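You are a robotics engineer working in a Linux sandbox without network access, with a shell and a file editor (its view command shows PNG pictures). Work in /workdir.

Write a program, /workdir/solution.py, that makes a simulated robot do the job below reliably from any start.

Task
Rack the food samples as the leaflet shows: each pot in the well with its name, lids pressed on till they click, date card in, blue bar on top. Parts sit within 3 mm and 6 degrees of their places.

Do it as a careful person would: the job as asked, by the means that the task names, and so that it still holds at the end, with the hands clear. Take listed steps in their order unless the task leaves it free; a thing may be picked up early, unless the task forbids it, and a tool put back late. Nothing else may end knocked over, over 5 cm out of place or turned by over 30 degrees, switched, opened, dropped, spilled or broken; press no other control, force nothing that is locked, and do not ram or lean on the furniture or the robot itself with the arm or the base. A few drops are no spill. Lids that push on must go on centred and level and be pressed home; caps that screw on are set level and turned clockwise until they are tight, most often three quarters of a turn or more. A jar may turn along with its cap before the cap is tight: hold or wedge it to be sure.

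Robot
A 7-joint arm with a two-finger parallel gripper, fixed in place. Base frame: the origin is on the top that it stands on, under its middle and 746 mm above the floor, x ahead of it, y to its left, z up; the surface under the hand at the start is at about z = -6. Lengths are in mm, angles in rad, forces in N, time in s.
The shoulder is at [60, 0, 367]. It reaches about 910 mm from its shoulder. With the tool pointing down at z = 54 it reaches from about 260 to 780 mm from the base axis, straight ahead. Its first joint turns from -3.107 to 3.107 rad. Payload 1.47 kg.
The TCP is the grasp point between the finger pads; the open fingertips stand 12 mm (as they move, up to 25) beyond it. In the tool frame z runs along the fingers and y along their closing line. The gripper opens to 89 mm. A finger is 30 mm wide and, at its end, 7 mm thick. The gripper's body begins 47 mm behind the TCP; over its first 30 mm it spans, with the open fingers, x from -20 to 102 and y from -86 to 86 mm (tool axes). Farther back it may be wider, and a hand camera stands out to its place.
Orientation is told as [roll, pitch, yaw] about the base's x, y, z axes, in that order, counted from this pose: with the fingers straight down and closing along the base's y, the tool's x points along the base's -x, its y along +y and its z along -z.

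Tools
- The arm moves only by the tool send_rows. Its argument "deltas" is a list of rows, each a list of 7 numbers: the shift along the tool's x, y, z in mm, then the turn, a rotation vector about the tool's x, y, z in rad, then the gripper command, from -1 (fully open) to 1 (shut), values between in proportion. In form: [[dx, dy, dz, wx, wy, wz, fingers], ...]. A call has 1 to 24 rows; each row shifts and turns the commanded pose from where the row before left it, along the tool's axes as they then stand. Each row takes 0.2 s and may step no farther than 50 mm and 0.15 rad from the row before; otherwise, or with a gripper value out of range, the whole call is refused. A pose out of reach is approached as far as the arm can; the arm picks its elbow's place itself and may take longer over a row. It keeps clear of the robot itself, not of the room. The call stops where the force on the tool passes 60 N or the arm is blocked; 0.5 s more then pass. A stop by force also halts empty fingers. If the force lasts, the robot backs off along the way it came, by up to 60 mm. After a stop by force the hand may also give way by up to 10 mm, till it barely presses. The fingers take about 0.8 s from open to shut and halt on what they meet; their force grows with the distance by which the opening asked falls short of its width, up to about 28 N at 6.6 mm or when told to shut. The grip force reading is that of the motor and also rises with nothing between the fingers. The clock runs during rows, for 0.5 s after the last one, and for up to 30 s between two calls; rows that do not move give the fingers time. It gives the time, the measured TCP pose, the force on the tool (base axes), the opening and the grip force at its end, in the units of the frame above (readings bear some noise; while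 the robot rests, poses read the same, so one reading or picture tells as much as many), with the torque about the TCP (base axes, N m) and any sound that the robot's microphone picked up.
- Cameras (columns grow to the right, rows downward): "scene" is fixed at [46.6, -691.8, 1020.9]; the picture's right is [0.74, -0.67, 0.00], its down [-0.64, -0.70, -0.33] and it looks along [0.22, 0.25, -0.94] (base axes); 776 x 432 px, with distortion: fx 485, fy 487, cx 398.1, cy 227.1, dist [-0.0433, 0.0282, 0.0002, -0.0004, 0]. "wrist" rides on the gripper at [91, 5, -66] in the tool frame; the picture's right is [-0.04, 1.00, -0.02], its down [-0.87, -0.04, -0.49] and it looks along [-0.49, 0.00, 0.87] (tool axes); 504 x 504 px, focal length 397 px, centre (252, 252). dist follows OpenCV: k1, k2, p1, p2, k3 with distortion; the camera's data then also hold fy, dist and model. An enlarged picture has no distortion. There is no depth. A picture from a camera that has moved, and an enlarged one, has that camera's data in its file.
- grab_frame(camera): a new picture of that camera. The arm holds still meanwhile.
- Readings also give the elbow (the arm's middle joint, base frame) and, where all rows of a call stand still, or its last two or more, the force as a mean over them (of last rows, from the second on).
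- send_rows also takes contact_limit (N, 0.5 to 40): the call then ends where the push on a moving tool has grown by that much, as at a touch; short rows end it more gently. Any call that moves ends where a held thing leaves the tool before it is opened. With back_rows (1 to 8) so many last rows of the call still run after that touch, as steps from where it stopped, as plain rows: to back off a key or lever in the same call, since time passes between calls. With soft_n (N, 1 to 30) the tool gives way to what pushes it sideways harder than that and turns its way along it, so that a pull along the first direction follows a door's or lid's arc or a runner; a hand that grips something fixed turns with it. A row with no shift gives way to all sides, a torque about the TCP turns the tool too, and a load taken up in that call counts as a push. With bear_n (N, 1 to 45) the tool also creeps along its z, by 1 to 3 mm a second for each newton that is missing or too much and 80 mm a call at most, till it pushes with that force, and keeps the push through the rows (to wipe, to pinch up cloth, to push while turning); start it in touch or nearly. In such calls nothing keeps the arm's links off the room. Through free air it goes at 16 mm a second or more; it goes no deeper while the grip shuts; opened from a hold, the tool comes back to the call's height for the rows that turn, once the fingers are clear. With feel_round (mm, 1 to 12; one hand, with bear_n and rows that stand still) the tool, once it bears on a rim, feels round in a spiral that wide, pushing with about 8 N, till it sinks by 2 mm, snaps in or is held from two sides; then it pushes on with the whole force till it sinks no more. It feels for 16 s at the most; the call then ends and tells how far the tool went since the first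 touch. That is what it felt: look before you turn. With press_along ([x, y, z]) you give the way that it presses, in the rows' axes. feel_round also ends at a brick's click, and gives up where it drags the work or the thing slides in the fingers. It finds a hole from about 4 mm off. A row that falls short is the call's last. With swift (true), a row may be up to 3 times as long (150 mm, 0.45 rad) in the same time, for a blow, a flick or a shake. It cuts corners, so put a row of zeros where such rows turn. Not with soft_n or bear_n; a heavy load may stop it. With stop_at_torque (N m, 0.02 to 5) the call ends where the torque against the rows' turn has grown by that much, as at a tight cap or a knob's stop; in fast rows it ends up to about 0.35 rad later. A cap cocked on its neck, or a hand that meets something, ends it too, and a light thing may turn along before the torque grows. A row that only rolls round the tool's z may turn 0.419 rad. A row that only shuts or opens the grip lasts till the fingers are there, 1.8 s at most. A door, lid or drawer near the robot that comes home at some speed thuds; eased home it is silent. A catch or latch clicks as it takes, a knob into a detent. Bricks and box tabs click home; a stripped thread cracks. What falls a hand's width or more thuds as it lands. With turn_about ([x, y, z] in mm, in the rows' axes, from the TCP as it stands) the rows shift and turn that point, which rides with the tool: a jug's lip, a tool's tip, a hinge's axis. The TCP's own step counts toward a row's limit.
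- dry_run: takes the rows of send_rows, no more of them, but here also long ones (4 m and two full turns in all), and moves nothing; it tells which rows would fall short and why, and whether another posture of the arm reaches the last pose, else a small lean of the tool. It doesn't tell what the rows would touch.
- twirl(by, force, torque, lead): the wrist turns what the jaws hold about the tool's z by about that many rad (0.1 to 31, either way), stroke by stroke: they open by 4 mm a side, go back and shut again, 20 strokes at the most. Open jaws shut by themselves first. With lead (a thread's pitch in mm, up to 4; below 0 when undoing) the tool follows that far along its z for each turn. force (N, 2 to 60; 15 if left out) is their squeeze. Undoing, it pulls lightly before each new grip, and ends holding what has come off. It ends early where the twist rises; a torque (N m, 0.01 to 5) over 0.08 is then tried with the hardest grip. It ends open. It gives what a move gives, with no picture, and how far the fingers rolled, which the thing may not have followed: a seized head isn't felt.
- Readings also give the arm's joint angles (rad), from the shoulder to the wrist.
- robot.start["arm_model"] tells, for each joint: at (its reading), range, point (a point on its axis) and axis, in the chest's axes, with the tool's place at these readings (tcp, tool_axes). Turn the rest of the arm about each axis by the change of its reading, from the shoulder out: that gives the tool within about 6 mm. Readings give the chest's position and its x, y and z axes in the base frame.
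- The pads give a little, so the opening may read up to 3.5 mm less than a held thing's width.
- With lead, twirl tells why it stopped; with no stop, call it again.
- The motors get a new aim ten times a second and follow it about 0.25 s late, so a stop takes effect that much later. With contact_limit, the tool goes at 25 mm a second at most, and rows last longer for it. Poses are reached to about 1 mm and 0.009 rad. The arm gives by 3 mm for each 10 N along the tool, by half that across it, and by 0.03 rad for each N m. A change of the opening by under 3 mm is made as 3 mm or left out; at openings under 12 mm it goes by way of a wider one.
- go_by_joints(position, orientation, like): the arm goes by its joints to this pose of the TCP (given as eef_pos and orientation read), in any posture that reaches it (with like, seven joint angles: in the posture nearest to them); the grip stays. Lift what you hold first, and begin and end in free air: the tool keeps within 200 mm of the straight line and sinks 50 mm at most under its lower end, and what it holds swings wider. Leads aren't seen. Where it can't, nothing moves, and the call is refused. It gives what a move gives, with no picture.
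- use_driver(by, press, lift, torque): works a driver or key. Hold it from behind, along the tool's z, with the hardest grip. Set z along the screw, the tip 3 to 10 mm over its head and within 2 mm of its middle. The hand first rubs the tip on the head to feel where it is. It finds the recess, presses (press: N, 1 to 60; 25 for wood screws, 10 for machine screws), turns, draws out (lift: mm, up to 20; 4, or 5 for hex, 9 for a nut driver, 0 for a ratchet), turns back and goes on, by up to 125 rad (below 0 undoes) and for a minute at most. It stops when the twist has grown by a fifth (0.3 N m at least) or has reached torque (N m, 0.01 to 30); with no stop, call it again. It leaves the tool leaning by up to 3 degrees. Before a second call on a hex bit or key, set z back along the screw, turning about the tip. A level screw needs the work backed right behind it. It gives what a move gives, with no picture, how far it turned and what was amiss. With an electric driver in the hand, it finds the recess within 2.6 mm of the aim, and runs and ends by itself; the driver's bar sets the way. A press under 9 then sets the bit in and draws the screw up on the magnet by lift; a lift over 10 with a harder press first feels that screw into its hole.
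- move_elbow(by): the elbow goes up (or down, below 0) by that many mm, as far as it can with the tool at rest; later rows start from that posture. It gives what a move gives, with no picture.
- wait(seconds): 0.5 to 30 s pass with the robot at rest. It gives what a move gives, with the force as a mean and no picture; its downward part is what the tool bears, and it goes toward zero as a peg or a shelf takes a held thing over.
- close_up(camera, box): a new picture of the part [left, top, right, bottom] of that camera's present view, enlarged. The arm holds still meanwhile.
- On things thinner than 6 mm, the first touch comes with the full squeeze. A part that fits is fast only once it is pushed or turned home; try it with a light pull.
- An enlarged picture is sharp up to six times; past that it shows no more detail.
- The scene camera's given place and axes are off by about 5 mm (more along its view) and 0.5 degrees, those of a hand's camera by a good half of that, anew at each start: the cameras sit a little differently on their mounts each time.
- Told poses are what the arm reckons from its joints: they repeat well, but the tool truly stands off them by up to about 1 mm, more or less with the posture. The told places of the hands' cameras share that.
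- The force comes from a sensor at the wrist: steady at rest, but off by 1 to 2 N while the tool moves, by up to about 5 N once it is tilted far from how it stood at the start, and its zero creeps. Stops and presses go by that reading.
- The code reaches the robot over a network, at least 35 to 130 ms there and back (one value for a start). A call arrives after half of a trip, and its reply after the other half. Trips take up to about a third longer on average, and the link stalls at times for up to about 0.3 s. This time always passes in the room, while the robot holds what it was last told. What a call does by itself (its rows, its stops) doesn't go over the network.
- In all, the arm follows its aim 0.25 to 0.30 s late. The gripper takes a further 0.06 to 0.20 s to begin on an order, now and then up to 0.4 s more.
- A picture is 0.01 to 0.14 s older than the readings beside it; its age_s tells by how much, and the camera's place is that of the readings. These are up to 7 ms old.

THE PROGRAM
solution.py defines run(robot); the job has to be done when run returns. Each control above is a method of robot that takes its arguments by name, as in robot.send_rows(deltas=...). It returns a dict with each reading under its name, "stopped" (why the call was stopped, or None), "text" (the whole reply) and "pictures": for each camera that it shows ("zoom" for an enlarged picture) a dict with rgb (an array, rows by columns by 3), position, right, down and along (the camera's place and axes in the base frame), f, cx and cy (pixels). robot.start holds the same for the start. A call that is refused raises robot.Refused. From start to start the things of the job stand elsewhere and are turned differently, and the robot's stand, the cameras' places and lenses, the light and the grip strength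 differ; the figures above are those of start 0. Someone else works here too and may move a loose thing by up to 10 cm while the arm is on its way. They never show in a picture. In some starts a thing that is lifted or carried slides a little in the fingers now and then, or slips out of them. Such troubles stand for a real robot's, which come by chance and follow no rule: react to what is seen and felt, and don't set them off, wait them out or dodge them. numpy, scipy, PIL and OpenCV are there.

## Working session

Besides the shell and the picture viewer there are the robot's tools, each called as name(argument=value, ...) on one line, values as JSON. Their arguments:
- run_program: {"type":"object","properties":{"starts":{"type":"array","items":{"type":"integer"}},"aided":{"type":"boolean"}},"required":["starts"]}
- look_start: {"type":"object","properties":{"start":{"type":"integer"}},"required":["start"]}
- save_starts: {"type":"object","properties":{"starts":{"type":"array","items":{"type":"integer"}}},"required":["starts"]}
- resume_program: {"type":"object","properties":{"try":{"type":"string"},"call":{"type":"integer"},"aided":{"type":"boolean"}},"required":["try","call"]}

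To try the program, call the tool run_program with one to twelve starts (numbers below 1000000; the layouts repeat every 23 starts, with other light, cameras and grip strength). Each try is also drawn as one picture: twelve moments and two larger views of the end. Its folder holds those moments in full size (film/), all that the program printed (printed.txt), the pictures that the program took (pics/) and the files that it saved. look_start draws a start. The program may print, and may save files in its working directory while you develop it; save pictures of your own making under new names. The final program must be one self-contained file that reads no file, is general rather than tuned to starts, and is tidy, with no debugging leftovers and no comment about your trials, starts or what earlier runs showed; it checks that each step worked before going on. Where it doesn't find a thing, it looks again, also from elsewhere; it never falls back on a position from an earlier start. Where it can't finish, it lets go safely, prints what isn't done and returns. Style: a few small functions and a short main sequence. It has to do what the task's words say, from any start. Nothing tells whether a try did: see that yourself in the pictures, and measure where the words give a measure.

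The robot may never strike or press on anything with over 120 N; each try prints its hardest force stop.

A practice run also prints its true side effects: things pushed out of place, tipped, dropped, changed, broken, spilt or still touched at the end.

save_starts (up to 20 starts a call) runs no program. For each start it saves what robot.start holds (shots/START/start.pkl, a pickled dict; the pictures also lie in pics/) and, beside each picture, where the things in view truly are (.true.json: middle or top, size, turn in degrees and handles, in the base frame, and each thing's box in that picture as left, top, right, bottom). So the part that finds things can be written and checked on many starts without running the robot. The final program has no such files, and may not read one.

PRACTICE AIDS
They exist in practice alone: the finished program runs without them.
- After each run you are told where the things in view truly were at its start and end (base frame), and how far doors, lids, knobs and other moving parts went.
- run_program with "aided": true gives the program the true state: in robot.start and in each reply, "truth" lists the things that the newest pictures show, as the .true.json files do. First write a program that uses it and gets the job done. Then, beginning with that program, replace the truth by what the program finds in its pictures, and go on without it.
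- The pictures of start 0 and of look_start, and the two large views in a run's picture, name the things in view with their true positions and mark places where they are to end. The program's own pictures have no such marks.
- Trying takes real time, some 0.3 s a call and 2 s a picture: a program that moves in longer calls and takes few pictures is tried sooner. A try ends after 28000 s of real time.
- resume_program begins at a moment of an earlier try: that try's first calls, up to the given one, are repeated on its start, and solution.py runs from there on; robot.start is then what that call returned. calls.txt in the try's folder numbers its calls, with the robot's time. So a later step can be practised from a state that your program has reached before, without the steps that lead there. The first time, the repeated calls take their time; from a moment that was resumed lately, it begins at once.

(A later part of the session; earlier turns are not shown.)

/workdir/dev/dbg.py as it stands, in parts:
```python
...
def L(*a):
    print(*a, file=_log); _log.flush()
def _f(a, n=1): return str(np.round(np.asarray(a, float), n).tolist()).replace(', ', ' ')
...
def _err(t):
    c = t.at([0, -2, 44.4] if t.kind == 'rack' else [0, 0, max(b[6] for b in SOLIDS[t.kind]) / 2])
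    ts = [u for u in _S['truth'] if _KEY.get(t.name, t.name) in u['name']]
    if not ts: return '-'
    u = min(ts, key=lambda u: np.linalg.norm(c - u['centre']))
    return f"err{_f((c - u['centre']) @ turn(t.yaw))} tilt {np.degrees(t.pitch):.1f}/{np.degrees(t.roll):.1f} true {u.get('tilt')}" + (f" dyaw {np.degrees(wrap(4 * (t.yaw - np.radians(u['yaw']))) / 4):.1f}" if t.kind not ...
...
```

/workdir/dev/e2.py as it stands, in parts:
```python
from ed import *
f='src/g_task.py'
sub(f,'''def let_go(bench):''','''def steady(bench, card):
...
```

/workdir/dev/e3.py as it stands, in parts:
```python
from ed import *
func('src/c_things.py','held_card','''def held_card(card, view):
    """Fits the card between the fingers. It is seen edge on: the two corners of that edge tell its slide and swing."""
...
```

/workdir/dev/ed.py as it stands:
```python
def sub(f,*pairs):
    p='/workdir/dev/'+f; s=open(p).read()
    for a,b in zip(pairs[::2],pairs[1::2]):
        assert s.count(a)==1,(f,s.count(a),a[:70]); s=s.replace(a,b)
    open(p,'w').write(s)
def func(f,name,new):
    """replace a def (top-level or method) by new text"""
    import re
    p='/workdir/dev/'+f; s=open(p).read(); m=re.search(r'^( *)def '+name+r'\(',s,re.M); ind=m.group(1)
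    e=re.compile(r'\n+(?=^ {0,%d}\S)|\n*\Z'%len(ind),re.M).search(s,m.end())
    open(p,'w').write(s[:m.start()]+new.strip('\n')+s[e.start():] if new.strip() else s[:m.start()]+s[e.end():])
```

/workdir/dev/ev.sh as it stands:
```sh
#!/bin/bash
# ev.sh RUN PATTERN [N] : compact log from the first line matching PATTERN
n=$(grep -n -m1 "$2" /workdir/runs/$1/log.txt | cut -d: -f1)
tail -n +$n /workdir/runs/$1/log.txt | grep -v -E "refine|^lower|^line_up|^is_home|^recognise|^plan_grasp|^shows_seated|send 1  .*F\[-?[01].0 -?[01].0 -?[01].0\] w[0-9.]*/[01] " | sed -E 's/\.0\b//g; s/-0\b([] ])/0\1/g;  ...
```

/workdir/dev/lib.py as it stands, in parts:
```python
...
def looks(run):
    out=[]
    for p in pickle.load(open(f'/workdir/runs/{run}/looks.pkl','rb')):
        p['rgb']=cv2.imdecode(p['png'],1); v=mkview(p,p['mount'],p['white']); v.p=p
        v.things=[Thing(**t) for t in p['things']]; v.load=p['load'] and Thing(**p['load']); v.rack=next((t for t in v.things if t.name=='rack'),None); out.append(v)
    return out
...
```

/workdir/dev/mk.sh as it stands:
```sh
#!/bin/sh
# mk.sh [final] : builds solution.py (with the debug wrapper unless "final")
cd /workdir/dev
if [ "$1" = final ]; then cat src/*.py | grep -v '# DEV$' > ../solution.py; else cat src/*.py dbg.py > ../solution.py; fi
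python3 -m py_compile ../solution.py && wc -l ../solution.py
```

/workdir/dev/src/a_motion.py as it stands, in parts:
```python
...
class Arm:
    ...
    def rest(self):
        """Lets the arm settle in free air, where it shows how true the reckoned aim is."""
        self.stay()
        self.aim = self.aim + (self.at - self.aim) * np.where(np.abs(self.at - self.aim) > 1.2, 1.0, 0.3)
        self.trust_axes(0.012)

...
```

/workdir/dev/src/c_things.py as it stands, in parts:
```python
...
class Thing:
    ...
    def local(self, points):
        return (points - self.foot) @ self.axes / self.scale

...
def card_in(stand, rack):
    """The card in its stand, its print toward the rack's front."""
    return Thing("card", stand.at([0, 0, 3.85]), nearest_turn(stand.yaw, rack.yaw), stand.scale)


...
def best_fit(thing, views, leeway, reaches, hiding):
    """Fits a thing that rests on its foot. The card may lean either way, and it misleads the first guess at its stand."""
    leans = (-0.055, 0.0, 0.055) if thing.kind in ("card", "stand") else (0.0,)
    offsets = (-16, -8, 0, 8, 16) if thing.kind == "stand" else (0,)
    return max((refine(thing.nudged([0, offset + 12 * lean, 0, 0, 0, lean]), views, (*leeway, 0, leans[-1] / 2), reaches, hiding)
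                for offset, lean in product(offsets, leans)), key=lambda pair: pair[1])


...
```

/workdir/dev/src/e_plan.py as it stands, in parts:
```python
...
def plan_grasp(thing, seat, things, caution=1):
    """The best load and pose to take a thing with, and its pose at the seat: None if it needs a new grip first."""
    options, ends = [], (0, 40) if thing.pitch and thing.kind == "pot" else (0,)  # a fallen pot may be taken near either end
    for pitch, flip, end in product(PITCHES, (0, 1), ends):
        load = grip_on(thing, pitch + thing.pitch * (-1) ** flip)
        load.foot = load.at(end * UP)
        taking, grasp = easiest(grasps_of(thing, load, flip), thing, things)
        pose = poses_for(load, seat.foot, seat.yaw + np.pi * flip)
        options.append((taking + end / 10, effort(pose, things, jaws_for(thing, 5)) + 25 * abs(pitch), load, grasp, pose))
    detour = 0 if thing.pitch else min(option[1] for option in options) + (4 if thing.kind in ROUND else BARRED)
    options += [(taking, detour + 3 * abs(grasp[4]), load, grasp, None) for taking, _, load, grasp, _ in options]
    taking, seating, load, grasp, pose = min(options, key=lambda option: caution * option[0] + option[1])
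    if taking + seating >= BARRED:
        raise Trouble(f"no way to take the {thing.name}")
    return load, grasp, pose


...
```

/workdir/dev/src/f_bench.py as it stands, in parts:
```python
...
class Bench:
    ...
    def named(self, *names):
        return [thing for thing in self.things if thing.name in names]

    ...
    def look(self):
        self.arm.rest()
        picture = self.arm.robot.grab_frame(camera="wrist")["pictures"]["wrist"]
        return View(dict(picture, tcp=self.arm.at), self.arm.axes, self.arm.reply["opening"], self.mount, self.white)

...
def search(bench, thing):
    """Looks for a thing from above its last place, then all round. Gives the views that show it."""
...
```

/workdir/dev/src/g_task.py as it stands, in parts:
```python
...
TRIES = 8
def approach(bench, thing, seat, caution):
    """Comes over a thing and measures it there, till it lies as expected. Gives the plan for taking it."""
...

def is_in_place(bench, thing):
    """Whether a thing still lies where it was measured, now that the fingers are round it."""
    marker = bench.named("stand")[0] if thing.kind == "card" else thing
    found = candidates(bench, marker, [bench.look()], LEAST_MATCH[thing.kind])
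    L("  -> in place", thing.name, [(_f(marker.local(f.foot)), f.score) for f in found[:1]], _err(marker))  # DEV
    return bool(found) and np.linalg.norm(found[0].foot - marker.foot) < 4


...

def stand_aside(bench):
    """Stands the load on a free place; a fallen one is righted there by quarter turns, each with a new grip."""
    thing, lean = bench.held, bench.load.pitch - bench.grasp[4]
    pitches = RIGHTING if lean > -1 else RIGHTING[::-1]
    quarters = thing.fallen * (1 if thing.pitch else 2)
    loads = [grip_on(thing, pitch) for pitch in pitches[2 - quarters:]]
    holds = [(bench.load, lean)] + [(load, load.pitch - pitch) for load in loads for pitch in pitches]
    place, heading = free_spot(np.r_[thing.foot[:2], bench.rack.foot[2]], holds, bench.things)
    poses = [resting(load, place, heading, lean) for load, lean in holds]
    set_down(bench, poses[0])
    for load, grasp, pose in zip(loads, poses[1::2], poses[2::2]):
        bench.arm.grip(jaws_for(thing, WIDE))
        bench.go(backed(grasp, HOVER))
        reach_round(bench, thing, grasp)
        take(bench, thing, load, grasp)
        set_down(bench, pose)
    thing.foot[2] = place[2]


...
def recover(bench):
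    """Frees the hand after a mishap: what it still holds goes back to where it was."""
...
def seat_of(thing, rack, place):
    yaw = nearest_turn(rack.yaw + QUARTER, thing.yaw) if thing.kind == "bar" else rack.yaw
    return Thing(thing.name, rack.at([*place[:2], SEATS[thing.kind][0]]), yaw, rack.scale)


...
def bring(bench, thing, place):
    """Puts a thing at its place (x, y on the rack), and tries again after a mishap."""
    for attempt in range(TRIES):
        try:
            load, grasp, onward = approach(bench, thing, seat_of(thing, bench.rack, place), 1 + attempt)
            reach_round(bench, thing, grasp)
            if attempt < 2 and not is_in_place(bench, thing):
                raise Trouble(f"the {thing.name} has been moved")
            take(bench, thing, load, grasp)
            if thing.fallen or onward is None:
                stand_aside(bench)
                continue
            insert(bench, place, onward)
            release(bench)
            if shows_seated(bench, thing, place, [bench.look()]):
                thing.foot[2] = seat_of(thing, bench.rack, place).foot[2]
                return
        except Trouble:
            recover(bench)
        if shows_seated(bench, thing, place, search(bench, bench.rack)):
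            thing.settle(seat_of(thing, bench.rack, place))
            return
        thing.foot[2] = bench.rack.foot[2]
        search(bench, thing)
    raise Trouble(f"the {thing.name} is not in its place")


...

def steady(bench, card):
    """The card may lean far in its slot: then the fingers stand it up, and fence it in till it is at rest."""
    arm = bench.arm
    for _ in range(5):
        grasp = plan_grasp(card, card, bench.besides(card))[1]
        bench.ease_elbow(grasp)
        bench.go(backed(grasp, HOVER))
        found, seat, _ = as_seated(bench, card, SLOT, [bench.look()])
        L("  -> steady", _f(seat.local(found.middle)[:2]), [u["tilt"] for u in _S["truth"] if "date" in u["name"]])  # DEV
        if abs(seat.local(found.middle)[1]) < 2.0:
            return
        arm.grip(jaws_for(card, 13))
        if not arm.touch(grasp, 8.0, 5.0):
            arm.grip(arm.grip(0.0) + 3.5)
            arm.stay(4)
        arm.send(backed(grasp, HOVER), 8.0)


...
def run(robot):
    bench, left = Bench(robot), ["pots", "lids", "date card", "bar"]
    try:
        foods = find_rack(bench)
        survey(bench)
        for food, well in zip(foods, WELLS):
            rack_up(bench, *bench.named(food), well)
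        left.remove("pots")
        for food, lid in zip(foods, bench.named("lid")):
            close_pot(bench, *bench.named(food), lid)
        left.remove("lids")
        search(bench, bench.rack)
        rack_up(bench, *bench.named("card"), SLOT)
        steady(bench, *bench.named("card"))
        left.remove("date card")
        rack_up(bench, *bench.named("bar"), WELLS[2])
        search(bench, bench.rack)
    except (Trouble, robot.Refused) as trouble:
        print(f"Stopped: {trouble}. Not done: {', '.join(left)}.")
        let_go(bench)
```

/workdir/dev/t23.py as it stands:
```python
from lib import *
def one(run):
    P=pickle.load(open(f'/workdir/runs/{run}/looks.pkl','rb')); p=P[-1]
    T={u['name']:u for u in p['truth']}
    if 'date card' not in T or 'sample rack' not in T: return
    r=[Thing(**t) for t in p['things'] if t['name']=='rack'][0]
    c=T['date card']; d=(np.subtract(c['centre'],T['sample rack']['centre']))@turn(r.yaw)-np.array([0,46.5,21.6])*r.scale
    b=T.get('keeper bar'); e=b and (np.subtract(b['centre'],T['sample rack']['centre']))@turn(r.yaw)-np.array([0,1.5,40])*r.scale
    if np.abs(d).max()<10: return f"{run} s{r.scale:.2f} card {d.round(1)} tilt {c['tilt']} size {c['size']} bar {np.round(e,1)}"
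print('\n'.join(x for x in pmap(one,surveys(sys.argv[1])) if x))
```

View /workdir/dev/m.png

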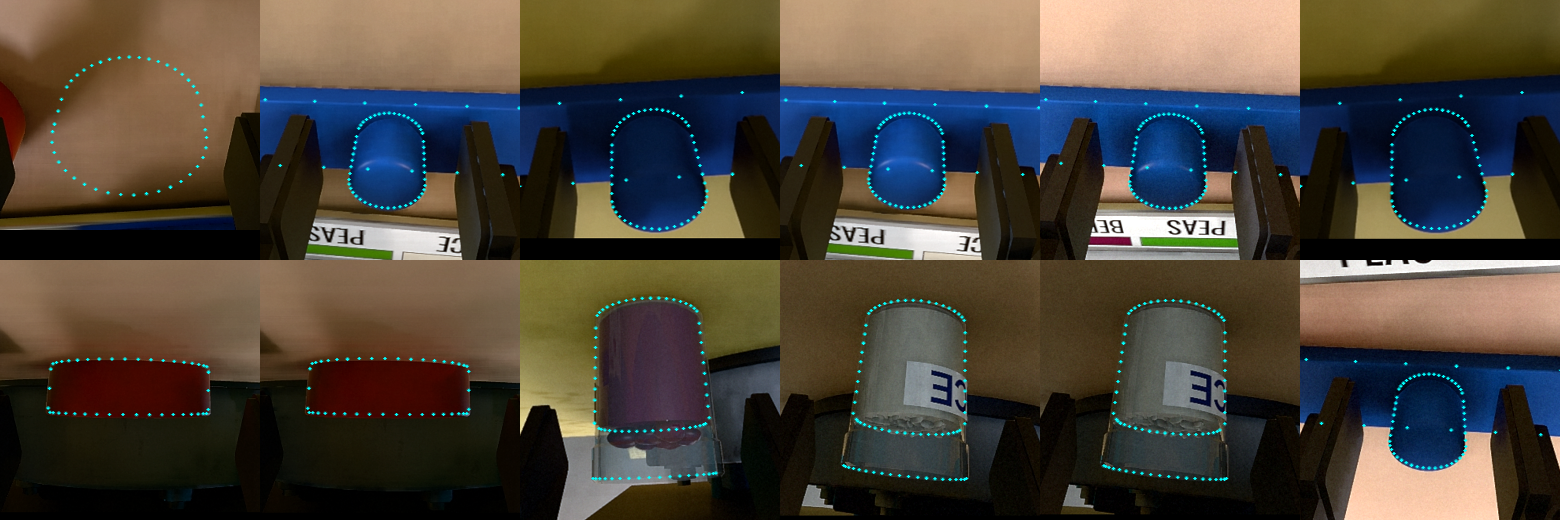

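```bash
cd /workdir/dev && python3 - <<'E'
from ed import *
f='src/g_task.py'
func(f,'is_in_place','''def is_in_place(bench, thing):
    """Whether a thing, or the card's stand, is still where it was measured, now that the fingers are round it."""
    thing = bench.named("stand")[0] if thing.kind == "card" else thing
    found, match = best_fit(thing, [bench.look()], (8, 8, 0, 0.15 * thing.has_sides), (10, 6, 3, 1.5), [bench.rack])
    L("  -> in place", thing.name, _f(thing.local(found.foot)), round(match, 2), _err(thing))  # DEV
    return match > 0.3 and np.linalg.norm(found.foot - thing.foot) < 5
''')
sub(f,'''    for attempt in range(TRIES):
        try:
            load, grasp, onward = approach(bench, thing, seat_of(thing, bench.rack, place), 1 + attempt)
''','''    caution = 1.0
    for _ in range(TRIES):
        try:
            load, grasp, onward = approach(bench, thing, seat_of(thing, bench.rack, place), caution)
''','if attempt < 2 and not is_in_place(bench, thing):','if caution < 3 and not thing.fallen and not is_in_place(bench, thing):',
'''                stand_aside(bench)
                continue
''','''                stand_aside(bench)
                caution = 0.5
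                continue
''','''        except Trouble:
            recover(bench)
''','''        except Trouble:
            recover(bench)
            caution += 1
''')
sub('src/c_things.py','"""The card in its stand, its print toward the rack\'s front."""','"""The card in its stand, turned as little as can be from the rack."""')
sub('src/e_plan.py','''its pose at the seat: None if it needs a new grip first."""''','''its pose at the seat: None if it needs a new grip first.

    The greater the caution, the more an easy way of taking it counts.
    """''')
E
./mk.sh && python3 smoke.py; ./ev.sh 037_start109 "^take card" 30 | grep -v "^look"; python3 t23.py '03[67]_*' | cut -c1-100 | tail -20
```

```text
1563 ../solution.py
smoke done
take card card
#467 send 1  [561.8 219.1 90.9] [0 0 2.08] F[0 0 0] w2.7/21  
#468 send 8  [562.1 218.6 152.3] [0 0 2.08] F[0 0 -1] w2.7/22  
insert
#469 send 10  [493 92.4 160.7] [0 0 2.55] F[0 0 0] w2.7/22  
#470 send 1  [492.9 92.4 160.6] [0 0 2.55] F[0 0 0] w2.7/21  
moved date card [566, 222, 46] [494, 93, 115] tilt 1
-> load card [0.8 0.9 -95.9] err[0.1 -0.2 1.8] tilt 0.1/0 true 1 dyaw 0.3
#472 send 1  [490.6 92.7 160.1] [0 0 2.56] F[0 0 -1] w2.7/21  
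#473 send 24 cl2 [491.1 93.4 119.7] [0 0 2.56] F[0 0 0] w2.7/22  TOUCH 19
-> above 22.8
-> home False 22.8
#474 send 5  [490.8 92.9 159.8] [0 0 2.55] F[0 0 -1] w2.7/22  
#475 send 1  [491 92.9 160] [0 0 2.55] F[0 0 -1] w2.7/21  
-> load card [0.6 1 -96.3] err[-0.3 0.3 0.8] tilt 0.1/0 true 1 dyaw 0.3
#477 send 1  [491 92.9 160] [0 0 2.55] F[0 0 -1] w2.7/21  
#478 send 24 cl2 [491.2 92.9 101.6] [0 0 2.56] F[0 0 0] w2.7/22  
#479 send 5 cl2 [491.4 93.1 97.4] [0 0 2.56] F[0 0 0] w2.7/21  TOUCH 4
-> above 0.2
-> home True 0.2
release
#481 send 5  [490.9 92.1 168] [0 0 2.56] F[1 0 0] w14.7/0  
moved date card [492, 93, 115] [492, 92, 53] tilt 2
-> seated card [-0.4 0.4] 0.95 
-> [492.24 93.69 97.43 -0.59 0] stretch 367 spin -0.8 
#485 send 3  [492.4 93.5 167.6] [0 0 2.56] F[0 -1 0] w14.7/0  
036_start100 s0.95 card [-1.4  3.6  0.4] tilt 4 size [53.0, 3.0, 105.0] bar [-0.  -0.4  0.8]
036_start101 s0.98 card [-1.1 -1.5 -0.2] tilt 3 size [55.0, 3.0, 108.0] bar [-0.5  0.5  0.8]
036_start102 s0.94 card [-0.5 -1.  -0.2] tilt 2 size [52.0, 3.0, 103.0] bar [0.5 0.8 0.5]
036_start105 s1.07 card [-0.2  0.8 -0.1] tilt 0 size [60.0, 3.0, 117.0] bar [ 1.3 -0.1  0.3]
036_start94 s1.04 card [-0.6 -0.3 -0.4] tilt 0 size [58.0, 3.0, 114.0] bar [-0.1  0.4  0.4]
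036_start95 s1.03 card [-1.   1.5 -0.3] tilt 0 size [58.0, 3.0, 113.0] bar [0.7 0.6 0.8]
036_start98 s1.01 card [-0.3 -0.9  0.1] tilt 0 size [57.0, 3.0, 111.0] bar [ 0.9 -0.4  1.4]
036_start99 s0.93 card [-0.8 -0.7 -0.2] tilt 1 size [52.0, 3.0, 102.0] bar [-0.6 -0.6  0.7]
037_start103 s1.04 card [-0.2  0.6  0.5] tilt 0 size [58.0, 3.0, 114.0] bar [1.  1.4 1.4]
037_start104 s0.93 card [ 0.6 -1.2 -0.1] tilt 2 size [52.0, 3.0, 102.0] bar [-1.   0.6  0.8]
037_start106 s0.97 card [-0.7 -1.2 -0. ] tilt 2 size [54.0, 3.0, 107.0] bar [-1.  -0.4  1.1]
037_start107 s0.99 card [ 0.7 -2.5  0.6] tilt 3 size [55.0, 3.0, 108.0] bar [-1.   0.2  1.4]
037_start108 s1.07 card [ 1.2 -0.3 -0.2] tilt 0 size [60.0, 3.0, 118.0] bar [0.9 1.3 1. ]
037_start109 s0.95 card [-0.7 -1.3  0.5] tilt 2 size [53.0, 3.0, 104.0] bar [-0.3  0.8  1.1]
037_start111 s1.07 card [ 0.  -0.3 -0.1] tilt 0 size [60.0, 3.0, 117.0] bar [ 0.7 -0.9  0.1]
037_start112 s1.07 card [ 0.5 -0.2 -0.1] tilt 0 size [60.0, 3.0, 117.0] bar [-0.1 -0.2  1.2]
037_start113 s0.96 card [0.  0.7 0.4] tilt 0 size [53.0, 3.0, 105.0] bar [0.8 0.6 0.8]
```

```bash
cd /workdir/dev && cat t23.py; for r in ../runs/03[467]_*; do echo -n "${r:8:3}${r:17} "; grep -h -e "-> steady" $r/log.txt | sed 's/  -> steady//' | tr '\n' ';'; echo; done; cat > t38.py <<'E'
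from lib import *
for run in sys.argv[1:]:
  for i,v in enumerate(looks(run)):
    for u in v.p['truth']:
        if 'date' in u['name'] and v.rack and abs(v.rack.local(np.array(u['centre']))[1]-45)<9: print(run,i,v.p['tag'],(v.rack.local(np.array(u['centre']))-[0,45,66]).round(1),u['centre'],u['tilt'],u['yaw'])
E
python3 t38.py 036_start100
```

```text
from lib import *
def one(run):
    P=pickle.load(open(f'/workdir/runs/{run}/looks.pkl','rb')); p=P[-1]
    T={u['name']:u for u in p['truth']}
    if 'date card' not in T or 'sample rack' not in T: return
    r=[Thing(**t) for t in p['things'] if t['name']=='rack'][0]
    c=T['date card']; d=(np.subtract(c['centre'],T['sample rack']['centre']))@turn(r.yaw)-np.array([0,46.5,21.6])*r.scale
    b=T.get('keeper bar'); e=b and (np.subtract(b['centre'],T['sample rack']['centre']))@turn(r.yaw)-np.array([0,1.5,40])*r.scale
    if np.abs(d).max()<10: return f"{run} s{r.scale:.2f} card {d.round(1)} tilt {c['tilt']} size {c['size']} bar {np.round(e,1)}"
print('\n'.join(x for x in pmap(one,surveys(sys.argv[1])) if x))
03490  [0.7 -1.8] [3];
03491  [0.3 2.6] [3]; [-0.1 0.8] [0];
03492  [-0.0 2.7] [4]; [0.5 -0.0] [0];
03493  [-0.7 -2.0] [3]; [3.5 0.4] [0]; [2.8 -0.4] [0]; [-0.9 -1.2] [2];
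03494 
03495 
03496  [-0.3 -1.4] [2];
03497  [0.7 2.6] [3]; [0.8 -3.0] [5]; [1.7 -1.6] [2]; [0.6 0.9] [0];
03498  [0.9 -2.5] [4]; [1.0 1.8] [1];
03499 
036100  [-0.4 1.9] [3];
036101  [-0.4 -2.0] [3];
036102  [-0.4 -2.8] [4]; [-0.0 -1.4] [2];
036103 
036104 
036105  [-0.1 -2.4] [4]; [0.0 -2.9] [5]; [0.3 -2.8] [4]; [0.4 -3.0] [5]; [-0.2 -0.1] [0];
03694  [-0.0 2.8] [3]; [1.3 -0.7] [0];
03695  [-0.3 -2.2] [3]; [-0.1 1.3] [1];
03698  [0.8 -2.8] [4]; [1.5 0.0] [0];
03699  [2.3 -2.4] [4]; [1.1 -0.8] [1];
037103  [-0.9 2.9] [3]; [3.4 -0.3] [0];
037104  [0.7 -2.1] [3]; [2.7 -2.7] [4]; [4.2 -1.2] [2];
037106  [0.4 -1.7] [2];
037107  [0.4 -2.4] [3]; [0.8 0.8] [1];
037108  [2.3 2.7] [3]; [1.0 -0.8] [0];
037109  [-0.1 -1.4] [2];
037110 
037111  [-0.3 -2.4] [3]; [-0.0 0.4] [0];
037112  [2.7 2.4] [3]; [1.5 -0.1] [0];
037113  [-0.3 1.4] [1];
036_start100 58 line_up [-0.4  0.3 64.6] [257.0, -385.0, 124.0] 0 -92.0
036_start100 59 shows_seated [-1.5  1.2 -0.4] [258.0, -384.0, 62.0] 3 -92.0
036_start100 60 steady [-1.7  1.5 -0.4] [258.0, -384.0, 62.0] 3 -92.0
036_start100 61 line_up [-1.5  1.3 -0.4] [258.0, -384.0, 62.0] 3 -92.0
036_start100 62 line_up [-1.5  1.3 -0.4] [258.0, -384.0, 62.0] 3 -92.0
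036_start100 63 shows_seated [-1.5  3.4 -0.4] [260.0, -384.0, 62.0] 4 -92.0
036_start100 64 recognise [-1.5  3.4 -0.4] [260.0, -384.0, 62.0] 4 -92.0
```

```bash
cd /workdir/dev && python3 - <<'E'
from ed import *
f='src/g_task.py'
sub(f,'''def steady(bench, card):
    """The card may lean far in its slot: then the fingers stand it up, and fence it in till it is at rest."""
''','''def steady(bench, card, limit):
    """If the card's middle leans out by more than the limit, the fingers stand it up and fence it in till it is at rest."""
''','if abs(seat.local(found.middle)[1]) < 2.0:','if abs(seat.local(found.middle)[1]) * card.scale < limit:',
'''        steady(bench, *bench.named("card"))
''','''        steady(bench, *bench.named("card"), 1.5)
''','''WELLS[2])
        search(bench, bench.rack)
''','''WELLS[2])
        steady(bench, *bench.named("card"), 2.9)
        search(bench, bench.rack)
''')
E
./mk.sh && python3 smoke.py
```

```text
1564 ../solution.py
smoke done
```

run_program(starts=[110,114,115,116,117,118,119,120,121,122,123,124], aided=true)

```text
start 110: the program ran to its end; ended at 673 s after 419 calls; force stops 0; side effects: none; picture: runs/038_start110/film.png
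truly, at the start (base frame, mm): sample rack middle [359.0, 291.0, 45.0], turned -98.0 degrees; stew sample pot middle [159.0, 392.0, 27.0], turned -52.0 degrees; rice sample pot middle [223.0, 503.0, 27.0], turned 63.0 degrees; peas sample pot middle [390.0, 725.0, 27.0], turned 124.0 degrees; beetroot sample pot middle [540.0, 485.0, 27.0], turned -12.0 degrees; custard sample pot middle [429.0, 562.0, 27.0], turned 179.0 degrees; date card middle [443.0, 100.0, 60.0], turned -110.0 degrees; keeper bar middle [241.0, 212.0, 14.0], turned -101.0 degrees; pot lid middle [159.0, 6.0, 5.0], turned -97.0 degrees; pot lid middle [324.0, -93.0, 5.0], turned -140.0 degrees; pot lid middle [474.0, 282.0, 5.0], turned 39.0 degrees; pot lid middle [338.0, 62.0, 5.0], turned -152.0 degrees; pot lid middle [128.0, 325.0, 5.0], turned -130.0 degrees; card stand middle [446.0, 99.0, 11.0], turned -110.0 degrees
truly, at the end (base frame, mm): sample rack middle [359.0, 291.0, 45.0], turned -98.0 degrees; stew sample pot middle [377.0, 411.0, 39.0], turned -43.0 degrees; rice sample pot middle [370.0, 350.0, 39.0], turned 70.0 degrees; peas sample pot middle [361.0, 290.0, 39.0], turned 127.0 degrees; beetroot sample pot middle [354.0, 231.0, 39.0], turned 10.0 degrees; date card middle [407.0, 284.0, 68.0], turned -98.0 degrees; keeper bar middle [361.0, 290.0, 88.0], turned -97.0 degrees; pot lid middle [346.0, 170.0, 64.0], turned 16.0 degrees; pot lid middle [361.0, 290.0, 64.0], turned -43.0 degrees; pot lid middle [370.0, 350.0, 64.0], turned 136.0 degrees; pot lid middle [354.0, 231.0, 64.0], turned 6.0 degrees; pot lid middle [377.0, 411.0, 64.0], turned -122.0 degrees; card stand middle [446.0, 99.0, 11.0], turned -110.0 degrees; leaflet middle [661.0, 285.0, 138.0],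 turned -101.0 degrees

start 114: the program ran to its end; ended at 381 s after 217 calls; force stops 1, the hardest at 71 N; side effects: none; picture: runs/038_start114/film.png
truly, at the start (base frame, mm): sample rack middle [558.0, -162.0, 38.0], turned -180.0 degrees; stew sample pot middle [828.0, 4.0, 20.0], turned -167.0 degrees; rice sample pot middle [609.0, -269.0, 20.0], turned 152.0 degrees; peas sample pot middle [721.0, 76.0, 20.0], turned -11.0 degrees; beetroot sample pot middle [830.0, -143.0, 20.0], turned -114.0 degrees; custard sample pot middle [848.0, -306.0, 20.0], turned 135.0 degrees; date card middle [443.0, -298.0, 53.0], turned -170.0 degrees; keeper bar middle [493.0, -24.0, 7.0], turned -164.0 degrees; pot lid middle [413.0, 56.0, -2.0], turned -111.0 degrees; pot lid middle [237.0, -387.0, -2.0], turned -95.0 degrees; pot lid middle [276.0, 52.0, -2.0], turned -32.0 degrees; pot lid middle [266.0, -142.0, -2.0], turned 6.0 degrees; pot lid middle [196.0, -147.0, -2.0], turned 166.0 degrees; card stand middle [443.0, -296.0, 3.0], turned -170.0 degrees; leaflet middle [557.0, -422.0, 132.0], turned -169.0 degrees
truly, at the end (base frame, mm): sample rack middle [495.0, -275.0, 38.0], turned -170.0 degrees; stew sample pot middle [617.0, -257.0, 32.0], turned -158.0 degrees; rice sample pot middle [555.0, -268.0, 32.0], turned 89.0 degrees; peas sample pot middle [496.0, -278.0, 32.0], turned -2.0 degrees; beetroot sample pot middle [434.0, -289.0, 32.0], turned -115.0 degrees; custard sample pot middle [374.0, -298.0, 32.0], turned -51.0 degrees; date card middle [435.0, -378.0, 53.0], turned -170.0 degrees; keeper bar middle [493.0, -24.0, 7.0], turned -164.0 degrees; pot lid middle [413.0, 56.0, -2.0], turned -111.0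 degrees; pot lid middle [426.0, -171.0, -2.0], turned 110.0 degrees; pot lid middle [276.0, 52.0, -2.0], turned -32.0 degrees; pot lid middle [266.0, -142.0, -2.0], turned 6.0 degrees; pot lid middle [196.0, -147.0, -2.0], turned 166.0 degrees; card stand middle [436.0, -374.0, 3.0], turned -170.0 degrees; leaflet middle [592.0, -474.0, 132.0], turned -170.0 degrees
Stopped: the hand did not arrive (stopped in row 18: the force on the tool passed its limit at 71 N (the readings are from after the stop); the commanded pose is now the measured one). Not done: lids, date card, bar.

start 115: the program ran to its end; ended at 714 s after 439 calls; force stops 0; side effects: none; picture: runs/038_start115/film.png
truly, at the start (base frame, mm): sample rack middle [253.0, -333.0, 40.0], turned -79.0 degrees; stew sample pot middle [359.0, -131.0, 23.0], turned 37.0 degrees; peas sample pot middle [352.0, -231.0, 23.0], turned -46.0 degrees; beetroot sample pot middle [26.0, -331.0, 23.0], turned -102.0 degrees; custard sample pot middle [426.0, 1.0, 23.0], turned 34.0 degrees; date card middle [412.0, -461.0, 55.0], turned -103.0 degrees; keeper bar middle [115.0, -350.0, 10.0], turned -77.0 degrees; pot lid middle [46.0, -435.0, 1.0], turned -53.0 degrees; pot lid middle [331.0, -614.0, 1.0], turned -14.0 degrees; pot lid middle [126.0, -572.0, 1.0], turned -23.0 degrees; pot lid middle [434.0, -730.0, 1.0], turned -56.0 degrees; pot lid middle [111.0, -724.0, 1.0], turned 114.0 degrees; card stand middle [409.0, -460.0, 6.0], turned -103.0 degrees
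truly, at the end (base frame, mm): sample rack middle [253.0, -333.0, 40.0], turned -79.0 degrees; stew sample pot middle [233.0, -215.0, 34.0], turned -11.0 degrees; rice sample pot middle [244.0, -275.0, 34.0], turned 166.0 degrees; peas sample pot middle [255.0, -332.0, 34.0], turned -80.0 degrees; custard sample pot middle [278.0, -449.0, 34.0], turned -45.0 degrees; date card middle [300.0, -324.0, 62.0], turned -79.0 degrees; keeper bar middle [255.0, -333.0, 82.0], turned -79.0 degrees; pot lid middle [233.0, -215.0, 59.0], turned -27.0 degrees; pot lid middle [278.0, -449.0, 59.0], turned -39.0 degrees; pot lid middle [244.0, -275.0, 59.0], turned -9.0 degrees; pot lid middle [266.0, -392.0, 59.0], turned -43.0 degrees; pot lid middle [255.0, -332.0, 59.0], turned 125.0 degrees; card stand middle [409.0, -460.0, 6.0], turned -103.0 degrees; leaflet middle [560.0, -321.0, 131.0], turned -86.0 degrees

start 116: the program ran to its end; ended at 647 s after 405 calls; force stops 0; side effects: none; picture: runs/038_start116/film.png
truly, at the start (base frame, mm): sample rack middle [294.0, 355.0, 36.0], turned 6.0 degrees; stew sample pot middle [236.0, 512.0, 19.0], turned 119.0 degrees; rice sample pot middle [-163.0, 350.0, 19.0], turned 47.0 degrees; peas sample pot middle [66.0, 283.0, 19.0], turned -46.0 degrees; beetroot sample pot middle [310.0, 115.0, 19.0], turned 87.0 degrees; custard sample pot middle [-25.0, 351.0, 19.0], turned 128.0 degrees; date card middle [343.0, 503.0, 51.0], turned 32.0 degrees; keeper bar middle [266.0, 237.0, 7.0], turned -2.0 degrees; pot lid middle [405.0, 115.0, -2.0], turned -101.0 degrees; pot lid middle [508.0, 412.0, -2.0], turned 46.0 degrees; pot lid middle [570.0, 283.0, -2.0], turned -96.0 degrees;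 pot lid middle [539.0, 515.0, -2.0], turned 88.0 degrees; pot lid middle [662.0, 390.0, -2.0], turned -147.0 degrees; leaflet middle [140.0, 641.0, 125.0], turned 11.0 degrees; card stand middle [342.0, 505.0, 3.0], turned 32.0 degrees
truly, at the end (base frame, mm): sample rack middle [294.0, 355.0, 36.0], turned 6.0 degrees; rice sample pot middle [235.0, 350.0, 31.0], turned -68.0 degrees; beetroot sample pot middle [350.0, 364.0, 31.0], turned 63.0 degrees; date card middle [289.0, 401.0, 58.0], turned 6.0 degrees; keeper bar middle [293.0, 357.0, 77.0], turned 6.0 degrees; pot lid middle [293.0, 357.0, 55.0], turned -110.0 degrees; pot lid middle [410.0, 369.0, 55.0], turned 37.0 degrees; pot lid middle [177.0, 345.0, 55.0], turned -120.0 degrees; pot lid middle [350.0, 364.0, 55.0], turned 49.0 degrees; pot lid middle [235.0, 350.0, 55.0], turned -171.0 degrees; card stand middle [342.0, 505.0, 3.0], turned 32.0 degrees; leaflet middle [140.0, 641.0, 125.0], turned 11.0 degrees

start 117: the program ran to its end; ended at 692 s after 444 calls; force stops 0; side effects: none; picture: runs/038_start117/film.png
truly, at the start (base frame, mm): sample rack middle [202.0, -401.0, 40.0], turned -92.0 degrees; stew sample pot middle [75.0, -154.0, 23.0], turned -6.0 degrees; rice sample pot middle [345.0, -162.0, 23.0], turned 45.0 degrees; peas sample pot middle [315.0, -300.0, 23.0], turned -69.0 degrees; beetroot sample pot middle [108.0, -248.0, 23.0], turned -74.0 degrees; custard sample pot middle [201.0, -103.0, 23.0], turned -81.0 degrees; date card middle [321.0, -550.0, 55.0], turned -94.0 degrees; keeper bar middle [11.0, -497.0, 10.0], turned -106.0 degrees; pot lid middle [280.0, -643.0, 1.0], turned -123.0 degrees; pot lid middle [147.0,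 -764.0, 1.0], turned 53.0 degrees; pot lid middle [54.0, -625.0, 1.0], turned 96.0 degrees; pot lid middle [346.0, -720.0, 1.0], turned -61.0 degrees; pot lid middle [343.0, -391.0, 1.0], turned 61.0 degrees; leaflet middle [501.0, -297.0, 131.0], turned -98.0 degrees; card stand middle [319.0, -550.0, 6.0], turned -94.0 degrees
truly, at the end (base frame, mm): sample rack middle [202.0, -401.0, 40.0], turned -92.0 degrees; stew sample pot middle [209.0, -280.0, 34.0], turned -53.0 degrees; rice sample pot middle [206.0, -340.0, 34.0], turned -3.0 degrees; peas sample pot middle [204.0, -400.0, 34.0], turned -116.0 degrees; beetroot sample pot middle [202.0, -460.0, 34.0], turned -91.0 degrees; custard sample pot middle [200.0, -520.0, 34.0], turned -172.0 degrees; date card middle [250.0, -402.0, 62.0], turned -92.0 degrees; keeper bar middle [204.0, -402.0, 82.0], turned -92.0 degrees; pot lid middle [202.0, -460.0, 59.0], turned -125.0 degrees; pot lid middle [209.0, -280.0, 59.0], turned 20.0 degrees; pot lid middle [200.0, -520.0, 59.0], turned 50.0 degrees; pot lid middle [206.0, -340.0, 59.0], turned -16.0 degrees; pot lid middle [204.0, -400.0, 59.0], turned 150.0 degrees; card stand middle [319.0, -550.0, 6.0], turned -94.0 degrees; leaflet middle [501.0, -297.0, 131.0], turned -98.0 degrees

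start 118: the program ran to its end; ended at 815 s after 523 calls; force stops 0; side effects: none; picture: runs/038_start118/film.png
truly, at the start (base frame, mm): sample rack middle [456.0, -108.0, 39.0], turned -46.0 degrees; stew sample pot middle [447.0, 88.0, 22.0], turned -95.0 degrees; rice sample pot middle [260.0, 178.0, 22.0], turned 22.0 degrees; peas sample pot middle [223.0, -158.0, 22.0], turned 110.0 degrees; beetroot sample pot middle [329.0, 150.0, 22.0], turned 142.0 degrees; custard sample pot middle [236.0, -22.0, 22.0], turned -62.0 degrees; date card middle [621.0, -94.0, 53.0], turned -40.0 degrees; keeper bar middle [396.0, -187.0, 9.0], turned -45.0 degrees; pot lid middle [311.0, -211.0, 0.0], turned 97.0 degrees; pot lid middle [341.0, -335.0, 0.0], turned 78.0 degrees; pot lid middle [515.0, -366.0, 0.0], turned -150.0 degrees; pot lid middle [681.0, -372.0, 0.0], turned 87.0 degrees; pot lid middle [604.0, -424.0, 0.0], turned -155.0 degrees; card stand middle [623.0, -92.0, 5.0], turned -40.0 degrees; leaflet middle [647.0, 106.0, 129.0], turned -46.0 degrees
truly, at the end (base frame, mm): sample rack middle [456.0, -108.0, 39.0], turned -46.0 degrees; stew sample pot middle [375.0, -19.0, 33.0], turned -125.0 degrees; rice sample pot middle [417.0, -63.0, 33.0], turned -24.0 degrees; peas sample pot middle [458.0, -107.0, 33.0], turned -167.0 degrees; beetroot sample pot middle [499.0, -150.0, 33.0], turned 61.0 degrees; custard sample pot middle [539.0, -192.0, 33.0], turned 88.0 degrees; date card middle [491.0, -74.0, 61.0], turned -46.0 degrees; keeper bar middle [458.0, -107.0, 81.0], turned -46.0 degrees; pot lid middle [458.0, -107.0, 58.0], turned -31.0 degrees; pot lid middle [417.0, -63.0, 58.0], turned 80.0 degrees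; pot lid middle [539.0, -192.0, 58.0], turned -135.0 degrees; pot lid middle [375.0, -19.0, 58.0], turned 56.0 degrees; pot lid middle [499.0, -150.0, 58.0], turned -155.0 degrees; card stand middle [623.0, -92.0, 5.0], turned -40.0 degrees; leaflet middle [647.0, 106.0, 129.0], turned -46.0 degrees

start 119: the program ran to its end; ended at 679 s after 415 calls; force stops 0; side effects: none; picture: runs/038_start119/film.png
truly, at the start (base frame, mm): sample rack middle [327.0, -359.0, 43.0], turned -87.0 degrees; stew sample pot middle [229.0, -58.0, 27.0], turned -132.0 degrees; rice sample pot middle [151.0, -342.0, 27.0], turned -62.0 degrees; peas sample pot middle [401.0, -66.0, 27.0], turned 85.0 degrees; beetroot sample pot middle [475.0, -236.0, 27.0], turned 18.0 degrees; custard sample pot middle [532.0, -44.0, 27.0], turned 148.0 degrees; date card middle [470.0, -372.0, 58.0], turned -81.0 degrees; keeper bar middle [91.0, -404.0, 14.0], turned -93.0 degrees; pot lid middle [452.0, -504.0, 6.0], turned 72.0 degrees; pot lid middle [390.0, -692.0, 6.0], turned -29.0 degrees; pot lid middle [216.0, -705.0, 6.0], turned 169.0 degrees; pot lid middle [207.0, -631.0, 6.0], turned -100.0 degrees; pot lid middle [432.0, -572.0, 6.0], turned -106.0 degrees; leaflet middle [621.0, -324.0, 131.0], turned -90.0 degrees; card stand middle [473.0, -372.0, 11.0], turned -81.0 degrees
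truly, at the end (base frame, mm): sample rack middle [327.0, -359.0, 43.0], turned -87.0 degrees; stew sample pot middle [324.0, -243.0, 38.0], turned 64.0 degrees; rice sample pot middle [326.0, -300.0, 38.0], turned -74.0 degrees; beetroot sample pot middle [331.0, -415.0, 38.0], turned -129.0 degrees; custard sample pot middle [334.0, -473.0, 38.0], turned 0.0 degrees; date card middle [373.0, -357.0, 65.0], turned -87.0 degrees; keeper bar middle [329.0, -359.0, 84.0], turned -87.0 degrees; pot lid middle [328.0, -359.0, 62.0], turned 30.0 degrees; pot lid middle [334.0, -473.0, 62.0], turned -86.0 degrees; pot lid middle [326.0, -300.0, 62.0], turned 157.0 degrees; pot lid middle [331.0, -415.0, 62.0], turned -112.0 degrees; pot lid middle [324.0, -243.0, 62.0], turned -103.0 degrees; card stand middle [473.0, -372.0, 11.0], turned -81.0 degrees; leaflet middle [621.0, -324.0, 131.0], turned -90.0 degrees

start 120: the program ran to its end; ended at 685 s after 437 calls; force stops 0; side effects: none; picture: runs/038_start120/film.png
truly, at the start (base frame, mm): sample rack middle [401.0, 309.0, 45.0], turned 0.0 degrees; stew sample pot middle [77.0, 441.0, 28.0], turned 107.0 degrees; rice sample pot middle [262.0, 126.0, 28.0], turned -66.0 degrees; peas sample pot middle [7.0, 400.0, 28.0], turned -22.0 degrees; beetroot sample pot middle [156.0, 400.0, 28.0], turned 92.0 degrees; custard sample pot middle [69.0, 256.0, 28.0], turned -39.0 degrees; date card middle [467.0, 441.0, 61.0], turned 4.0 degrees; keeper bar middle [419.0, 207.0, 14.0], turned 2.0 degrees; pot lid middle [656.0, 277.0, 5.0], turned 21.0 degrees; pot lid middle [793.0, 384.0, 5.0], turned 36.0 degrees; pot lid middle [660.0, 412.0, 5.0], turned -68.0 degrees; pot lid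 middle [395.0, 58.0, 5.0], turned -109.0 degrees; pot lid middle [673.0, 71.0, 5.0], turned -150.0 degrees; card stand middle [468.0, 438.0, 10.0], turned 4.0 degrees
truly, at the end (base frame, mm): sample rack middle [401.0, 309.0, 45.0], turned 0.0 degrees; date card middle [401.0, 361.0, 69.0], turned 0.0 degrees; keeper bar middle [402.0, 311.0, 90.0], turned 0.0 degrees; pot lid middle [525.0, 311.0, 65.0], turned -10.0 degrees; pot lid middle [340.0, 311.0, 65.0], turned -10.0 degrees; pot lid middle [464.0, 311.0, 65.0], turned 156.0 degrees; pot lid middle [276.0, 312.0, 65.0], turned -124.0 degrees; pot lid middle [400.0, 311.0, 65.0], turned -150.0 degrees; card stand middle [468.0, 438.0, 10.0], turned 4.0 degrees; leaflet middle [332.0, 612.0, 141.0], turned 4.0 degrees

start 121: the program ran to its end; ended at 697 s after 433 calls; force stops 0; side effects: none; picture: runs/038_start121/film.png
truly, at the start (base frame, mm): sample rack middle [237.0, -252.0, 44.0], turned -96.0 degrees; stew sample pot middle [426.0, -89.0, 28.0], turned 170.0 degrees; rice sample pot middle [478.0, -8.0, 28.0], turned 13.0 degrees; peas sample pot middle [424.0, 86.0, 28.0], turned -63.0 degrees; beetroot sample pot middle [179.0, 42.0, 28.0], turned -109.0 degrees; custard sample pot middle [291.0, 267.0, 28.0], turned -128.0 degrees; date card middle [346.0, -331.0, 59.0], turned -84.0 degrees; keeper bar middle [131.0, -202.0, 15.0], turned -104.0 degrees; pot lid middle [81.0, -449.0, 6.0], turned -81.0 degrees; pot lid middle [151.0, -478.0, 6.0], turned 0.0 degrees; pot lid middle [-10.0, -569.0, 6.0], turned -121.0 degrees; pot lid middle [51.0, -266.0, 6.0], turned 68.0 degrees; pot lid middle [340.0, -465.0, 6.0], turned 144.0 degrees; card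 stand middle [343.0, -332.0, 12.0], turned -84.0 degrees
truly, at the end (base frame, mm): sample rack middle [238.0, -252.0, 44.0], turned -96.0 degrees; stew sample pot middle [253.0, -135.0, 39.0], turned 43.0 degrees; rice sample pot middle [245.0, -193.0, 39.0], turned -83.0 degrees; peas sample pot middle [238.0, -251.0, 39.0], turned -174.0 degrees; beetroot sample pot middle [233.0, -310.0, 39.0], turned 137.0 degrees; custard sample pot middle [225.0, -368.0, 39.0], turned 91.0 degrees; date card middle [283.0, -257.0, 66.0], turned -96.0 degrees; keeper bar middle [239.0, -252.0, 86.0], turned -97.0 degrees; pot lid middle [245.0, -193.0, 63.0], turned -82.0 degrees; pot lid middle [253.0, -135.0, 63.0], turned -23.0 degrees; pot lid middle [233.0, -310.0, 63.0], turned -127.0 degrees; pot lid middle [225.0, -368.0, 63.0], turned -14.0 degrees; pot lid middle [238.0, -251.0, 63.0], turned -148.0 degrees; card stand middle [343.0, -332.0, 12.0], turned -84.0 degrees; leaflet middle [544.0, -320.0, 134.0], turned -105.0 degrees

start 122: the program ran to its end; ended at 543 s after 353 calls; force stops 0; side effects: none; picture: runs/038_start122/film.png
truly, at the start (base frame, mm): sample rack middle [419.0, 34.0, 39.0], turned -33.0 degrees; stew sample pot middle [519.0, 120.0, 24.0], turned -141.0 degrees; rice sample pot middle [298.0, -169.0, 24.0], turned 15.0 degrees; peas sample pot middle [254.0, 366.0, 24.0], turned 156.0 degrees; custard sample pot middle [442.0, 198.0, 24.0], turned -75.0 degrees; date card middle [637.0, -42.0, 53.0], turned -39.0 degrees; keeper bar middle [364.0, -66.0, 13.0], turned -39.0 degrees; pot lid middle [542.0, -207.0, 4.0], turned -55.0 degrees; pot lid middle [413.0, -226.0, 4.0], turned 55.0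 degrees; pot lid middle [500.0, -275.0, 4.0], turned 60.0 degrees; pot lid middle [651.0, -127.0, 4.0], turned -98.0 degrees; pot lid middle [629.0, -258.0, 4.0], turned -101.0 degrees; card stand middle [638.0, -40.0, 9.0], turned -39.0 degrees; leaflet middle [704.0, 190.0, 121.0], turned -38.0 degrees
truly, at the end (base frame, mm): sample rack middle [419.0, 34.0, 39.0], turned -33.0 degrees; stew sample pot middle [331.0, 95.0, 34.0], turned 171.0 degrees; rice sample pot middle [375.0, 64.0, 34.0], turned 13.0 degrees; beetroot sample pot middle [465.0, 6.0, 34.0], turned 1.0 degrees; date card middle [441.0, 68.0, 59.0], turned -33.0 degrees; keeper bar middle [420.0, 35.0, 77.0], turned -33.0 degrees; pot lid middle [465.0, 6.0, 56.0], turned -58.0 degrees; pot lid middle [419.0, 36.0, 56.0], turned 52.0 degrees; pot lid middle [331.0, 95.0, 56.0], turned 117.0 degrees; pot lid middle [509.0, -23.0, 56.0], turned -72.0 degrees; pot lid middle [375.0, 64.0, 56.0], turned -104.0 degrees; leaflet middle [704.0, 190.0, 121.0], turned -38.0 degrees; card stand middle [638.0, -40.0, 9.0], turned -39.0 degrees

start 123: the program ran to its end; ended at 718 s after 452 calls; force stops 0; side effects: none; picture: runs/038_start123/film.png
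truly, at the start (base frame, mm): sample rack middle [212.0, -384.0, 41.0], turned -92.0 degrees; stew sample pot middle [316.0, -280.0, 25.0], turned -164.0 degrees; rice sample pot middle [349.0, -50.0, 25.0], turned -113.0 degrees; peas sample pot middle [245.0, -121.0, 25.0], turned -75.0 degrees; beetroot sample pot middle [16.0, -421.0, 25.0], turned -119.0 degrees; custard sample pot middle [232.0, -61.0, 25.0], turned 145.0 degrees; date card middle [393.0, -532.0, 55.0], turned -63.0 degrees; keeper bar middle [107.0, -392.0, 14.0], turned -87.0 degrees; pot lid middle [102.0, -612.0, 5.0], turned -141.0 degrees; pot lid middle [175.0, -708.0, 5.0], turned -41.0 degrees; pot lid middle [37.0, -539.0, 5.0], turned 47.0 degrees; pot lid middle [241.0, -726.0, 5.0], turned -167.0 degrees; pot lid middle [353.0, -672.0, 5.0], turned 23.0 degrees; card stand middle [390.0, -533.0, 10.0], turned -63.0 degrees
truly, at the end (base frame, mm): sample rack middle [212.0, -384.0, 41.0], turned -92.0 degrees; stew sample pot middle [219.0, -274.0, 36.0], turned 149.0 degrees; rice sample pot middle [216.0, -328.0, 36.0], turned 125.0 degrees; peas sample pot middle [215.0, -382.0, 36.0], turned -127.0 degrees; beetroot sample pot middle [212.0, -438.0, 36.0], turned -121.0 degrees; custard sample pot middle [210.0, -494.0, 36.0], turned 23.0 degrees; date card middle [255.0, -385.0, 62.0], turned -92.0 degrees; keeper bar middle [214.0, -384.0, 80.0], turned -92.0 degrees; pot lid middle [212.0, -438.0, 59.0], turned -143.0 degrees; pot lid middle [219.0, -274.0, 59.0], turned -104.0 degrees; pot lid middle [216.0, -328.0, 59.0], turned 90.0 degrees; pot lid middle [215.0, -382.0, 59.0], turned 169.0 degrees; pot lid middle [210.0, -494.0, 59.0], turned 36.0 degrees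; leaflet middle [514.0, -275.0, 125.0], turned -81.0 degrees; card stand middle [390.0, -533.0, 10.0], turned -63.0 degrees

start 124: the program ran to its end; ended at 623 s after 397 calls; force stops 0; side effects: none; picture: runs/038_start124/film.png
truly, at the start (base frame, mm): sample rack middle [343.0, 279.0, 34.0], turned -15.0 degrees; stew sample pot middle [195.0, 538.0, 18.0], turned -163.0 degrees; rice sample pot middle [336.0, 44.0, 18.0], turned -120.0 degrees; peas sample pot middle [7.0, 343.0, 18.0], turned 178.0 degrees; beetroot sample pot middle [71.0, 392.0, 18.0], turned 177.0 degrees; custard sample pot middle [229.0, 451.0, 18.0], turned 119.0 degrees; date card middle [514.0, 376.0, 48.0], turned -32.0 degrees; keeper bar middle [340.0, 145.0, 6.0], turned -24.0 degrees; pot lid middle [567.0, -22.0, -3.0], turned -71.0 degrees; pot lid middle [673.0, 104.0, -3.0], turned -28.0 degrees; pot lid middle [545.0, 45.0, -3.0], turned -159.0 degrees; pot lid middle [799.0, 209.0, -3.0], turned -177.0 degrees; pot lid middle [689.0, 248.0, -3.0], turned 179.0 degrees; card stand middle [513.0, 374.0, 2.0], turned -32.0 degrees
truly, at the end (base frame, mm): sample rack middle [343.0, 279.0, 34.0], turned -15.0 degrees; stew sample pot middle [233.0, 310.0, 29.0], turned 108.0 degrees; date card middle [355.0, 324.0, 55.0], turned -14.0 degrees; keeper bar middle [344.0, 281.0, 74.0], turned -15.0 degrees; pot lid middle [290.0, 296.0, 52.0], turned -85.0 degrees; pot lid middle [454.0, 253.0, 52.0], turned -58.0 degrees; pot lid middle [233.0, 310.0, 52.0], turned -127.0 degrees; pot lid middle [397.0, 266.0, 52.0], turned 154.0 degrees; pot lid middle [344.0, 282.0, 52.0], turned 151.0 degrees; card stand middle [513.0, 374.0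, 2.0], turned -32.0 degrees; leaflet middle [536.0, 557.0, 121.0], turned -1.0 degrees
```

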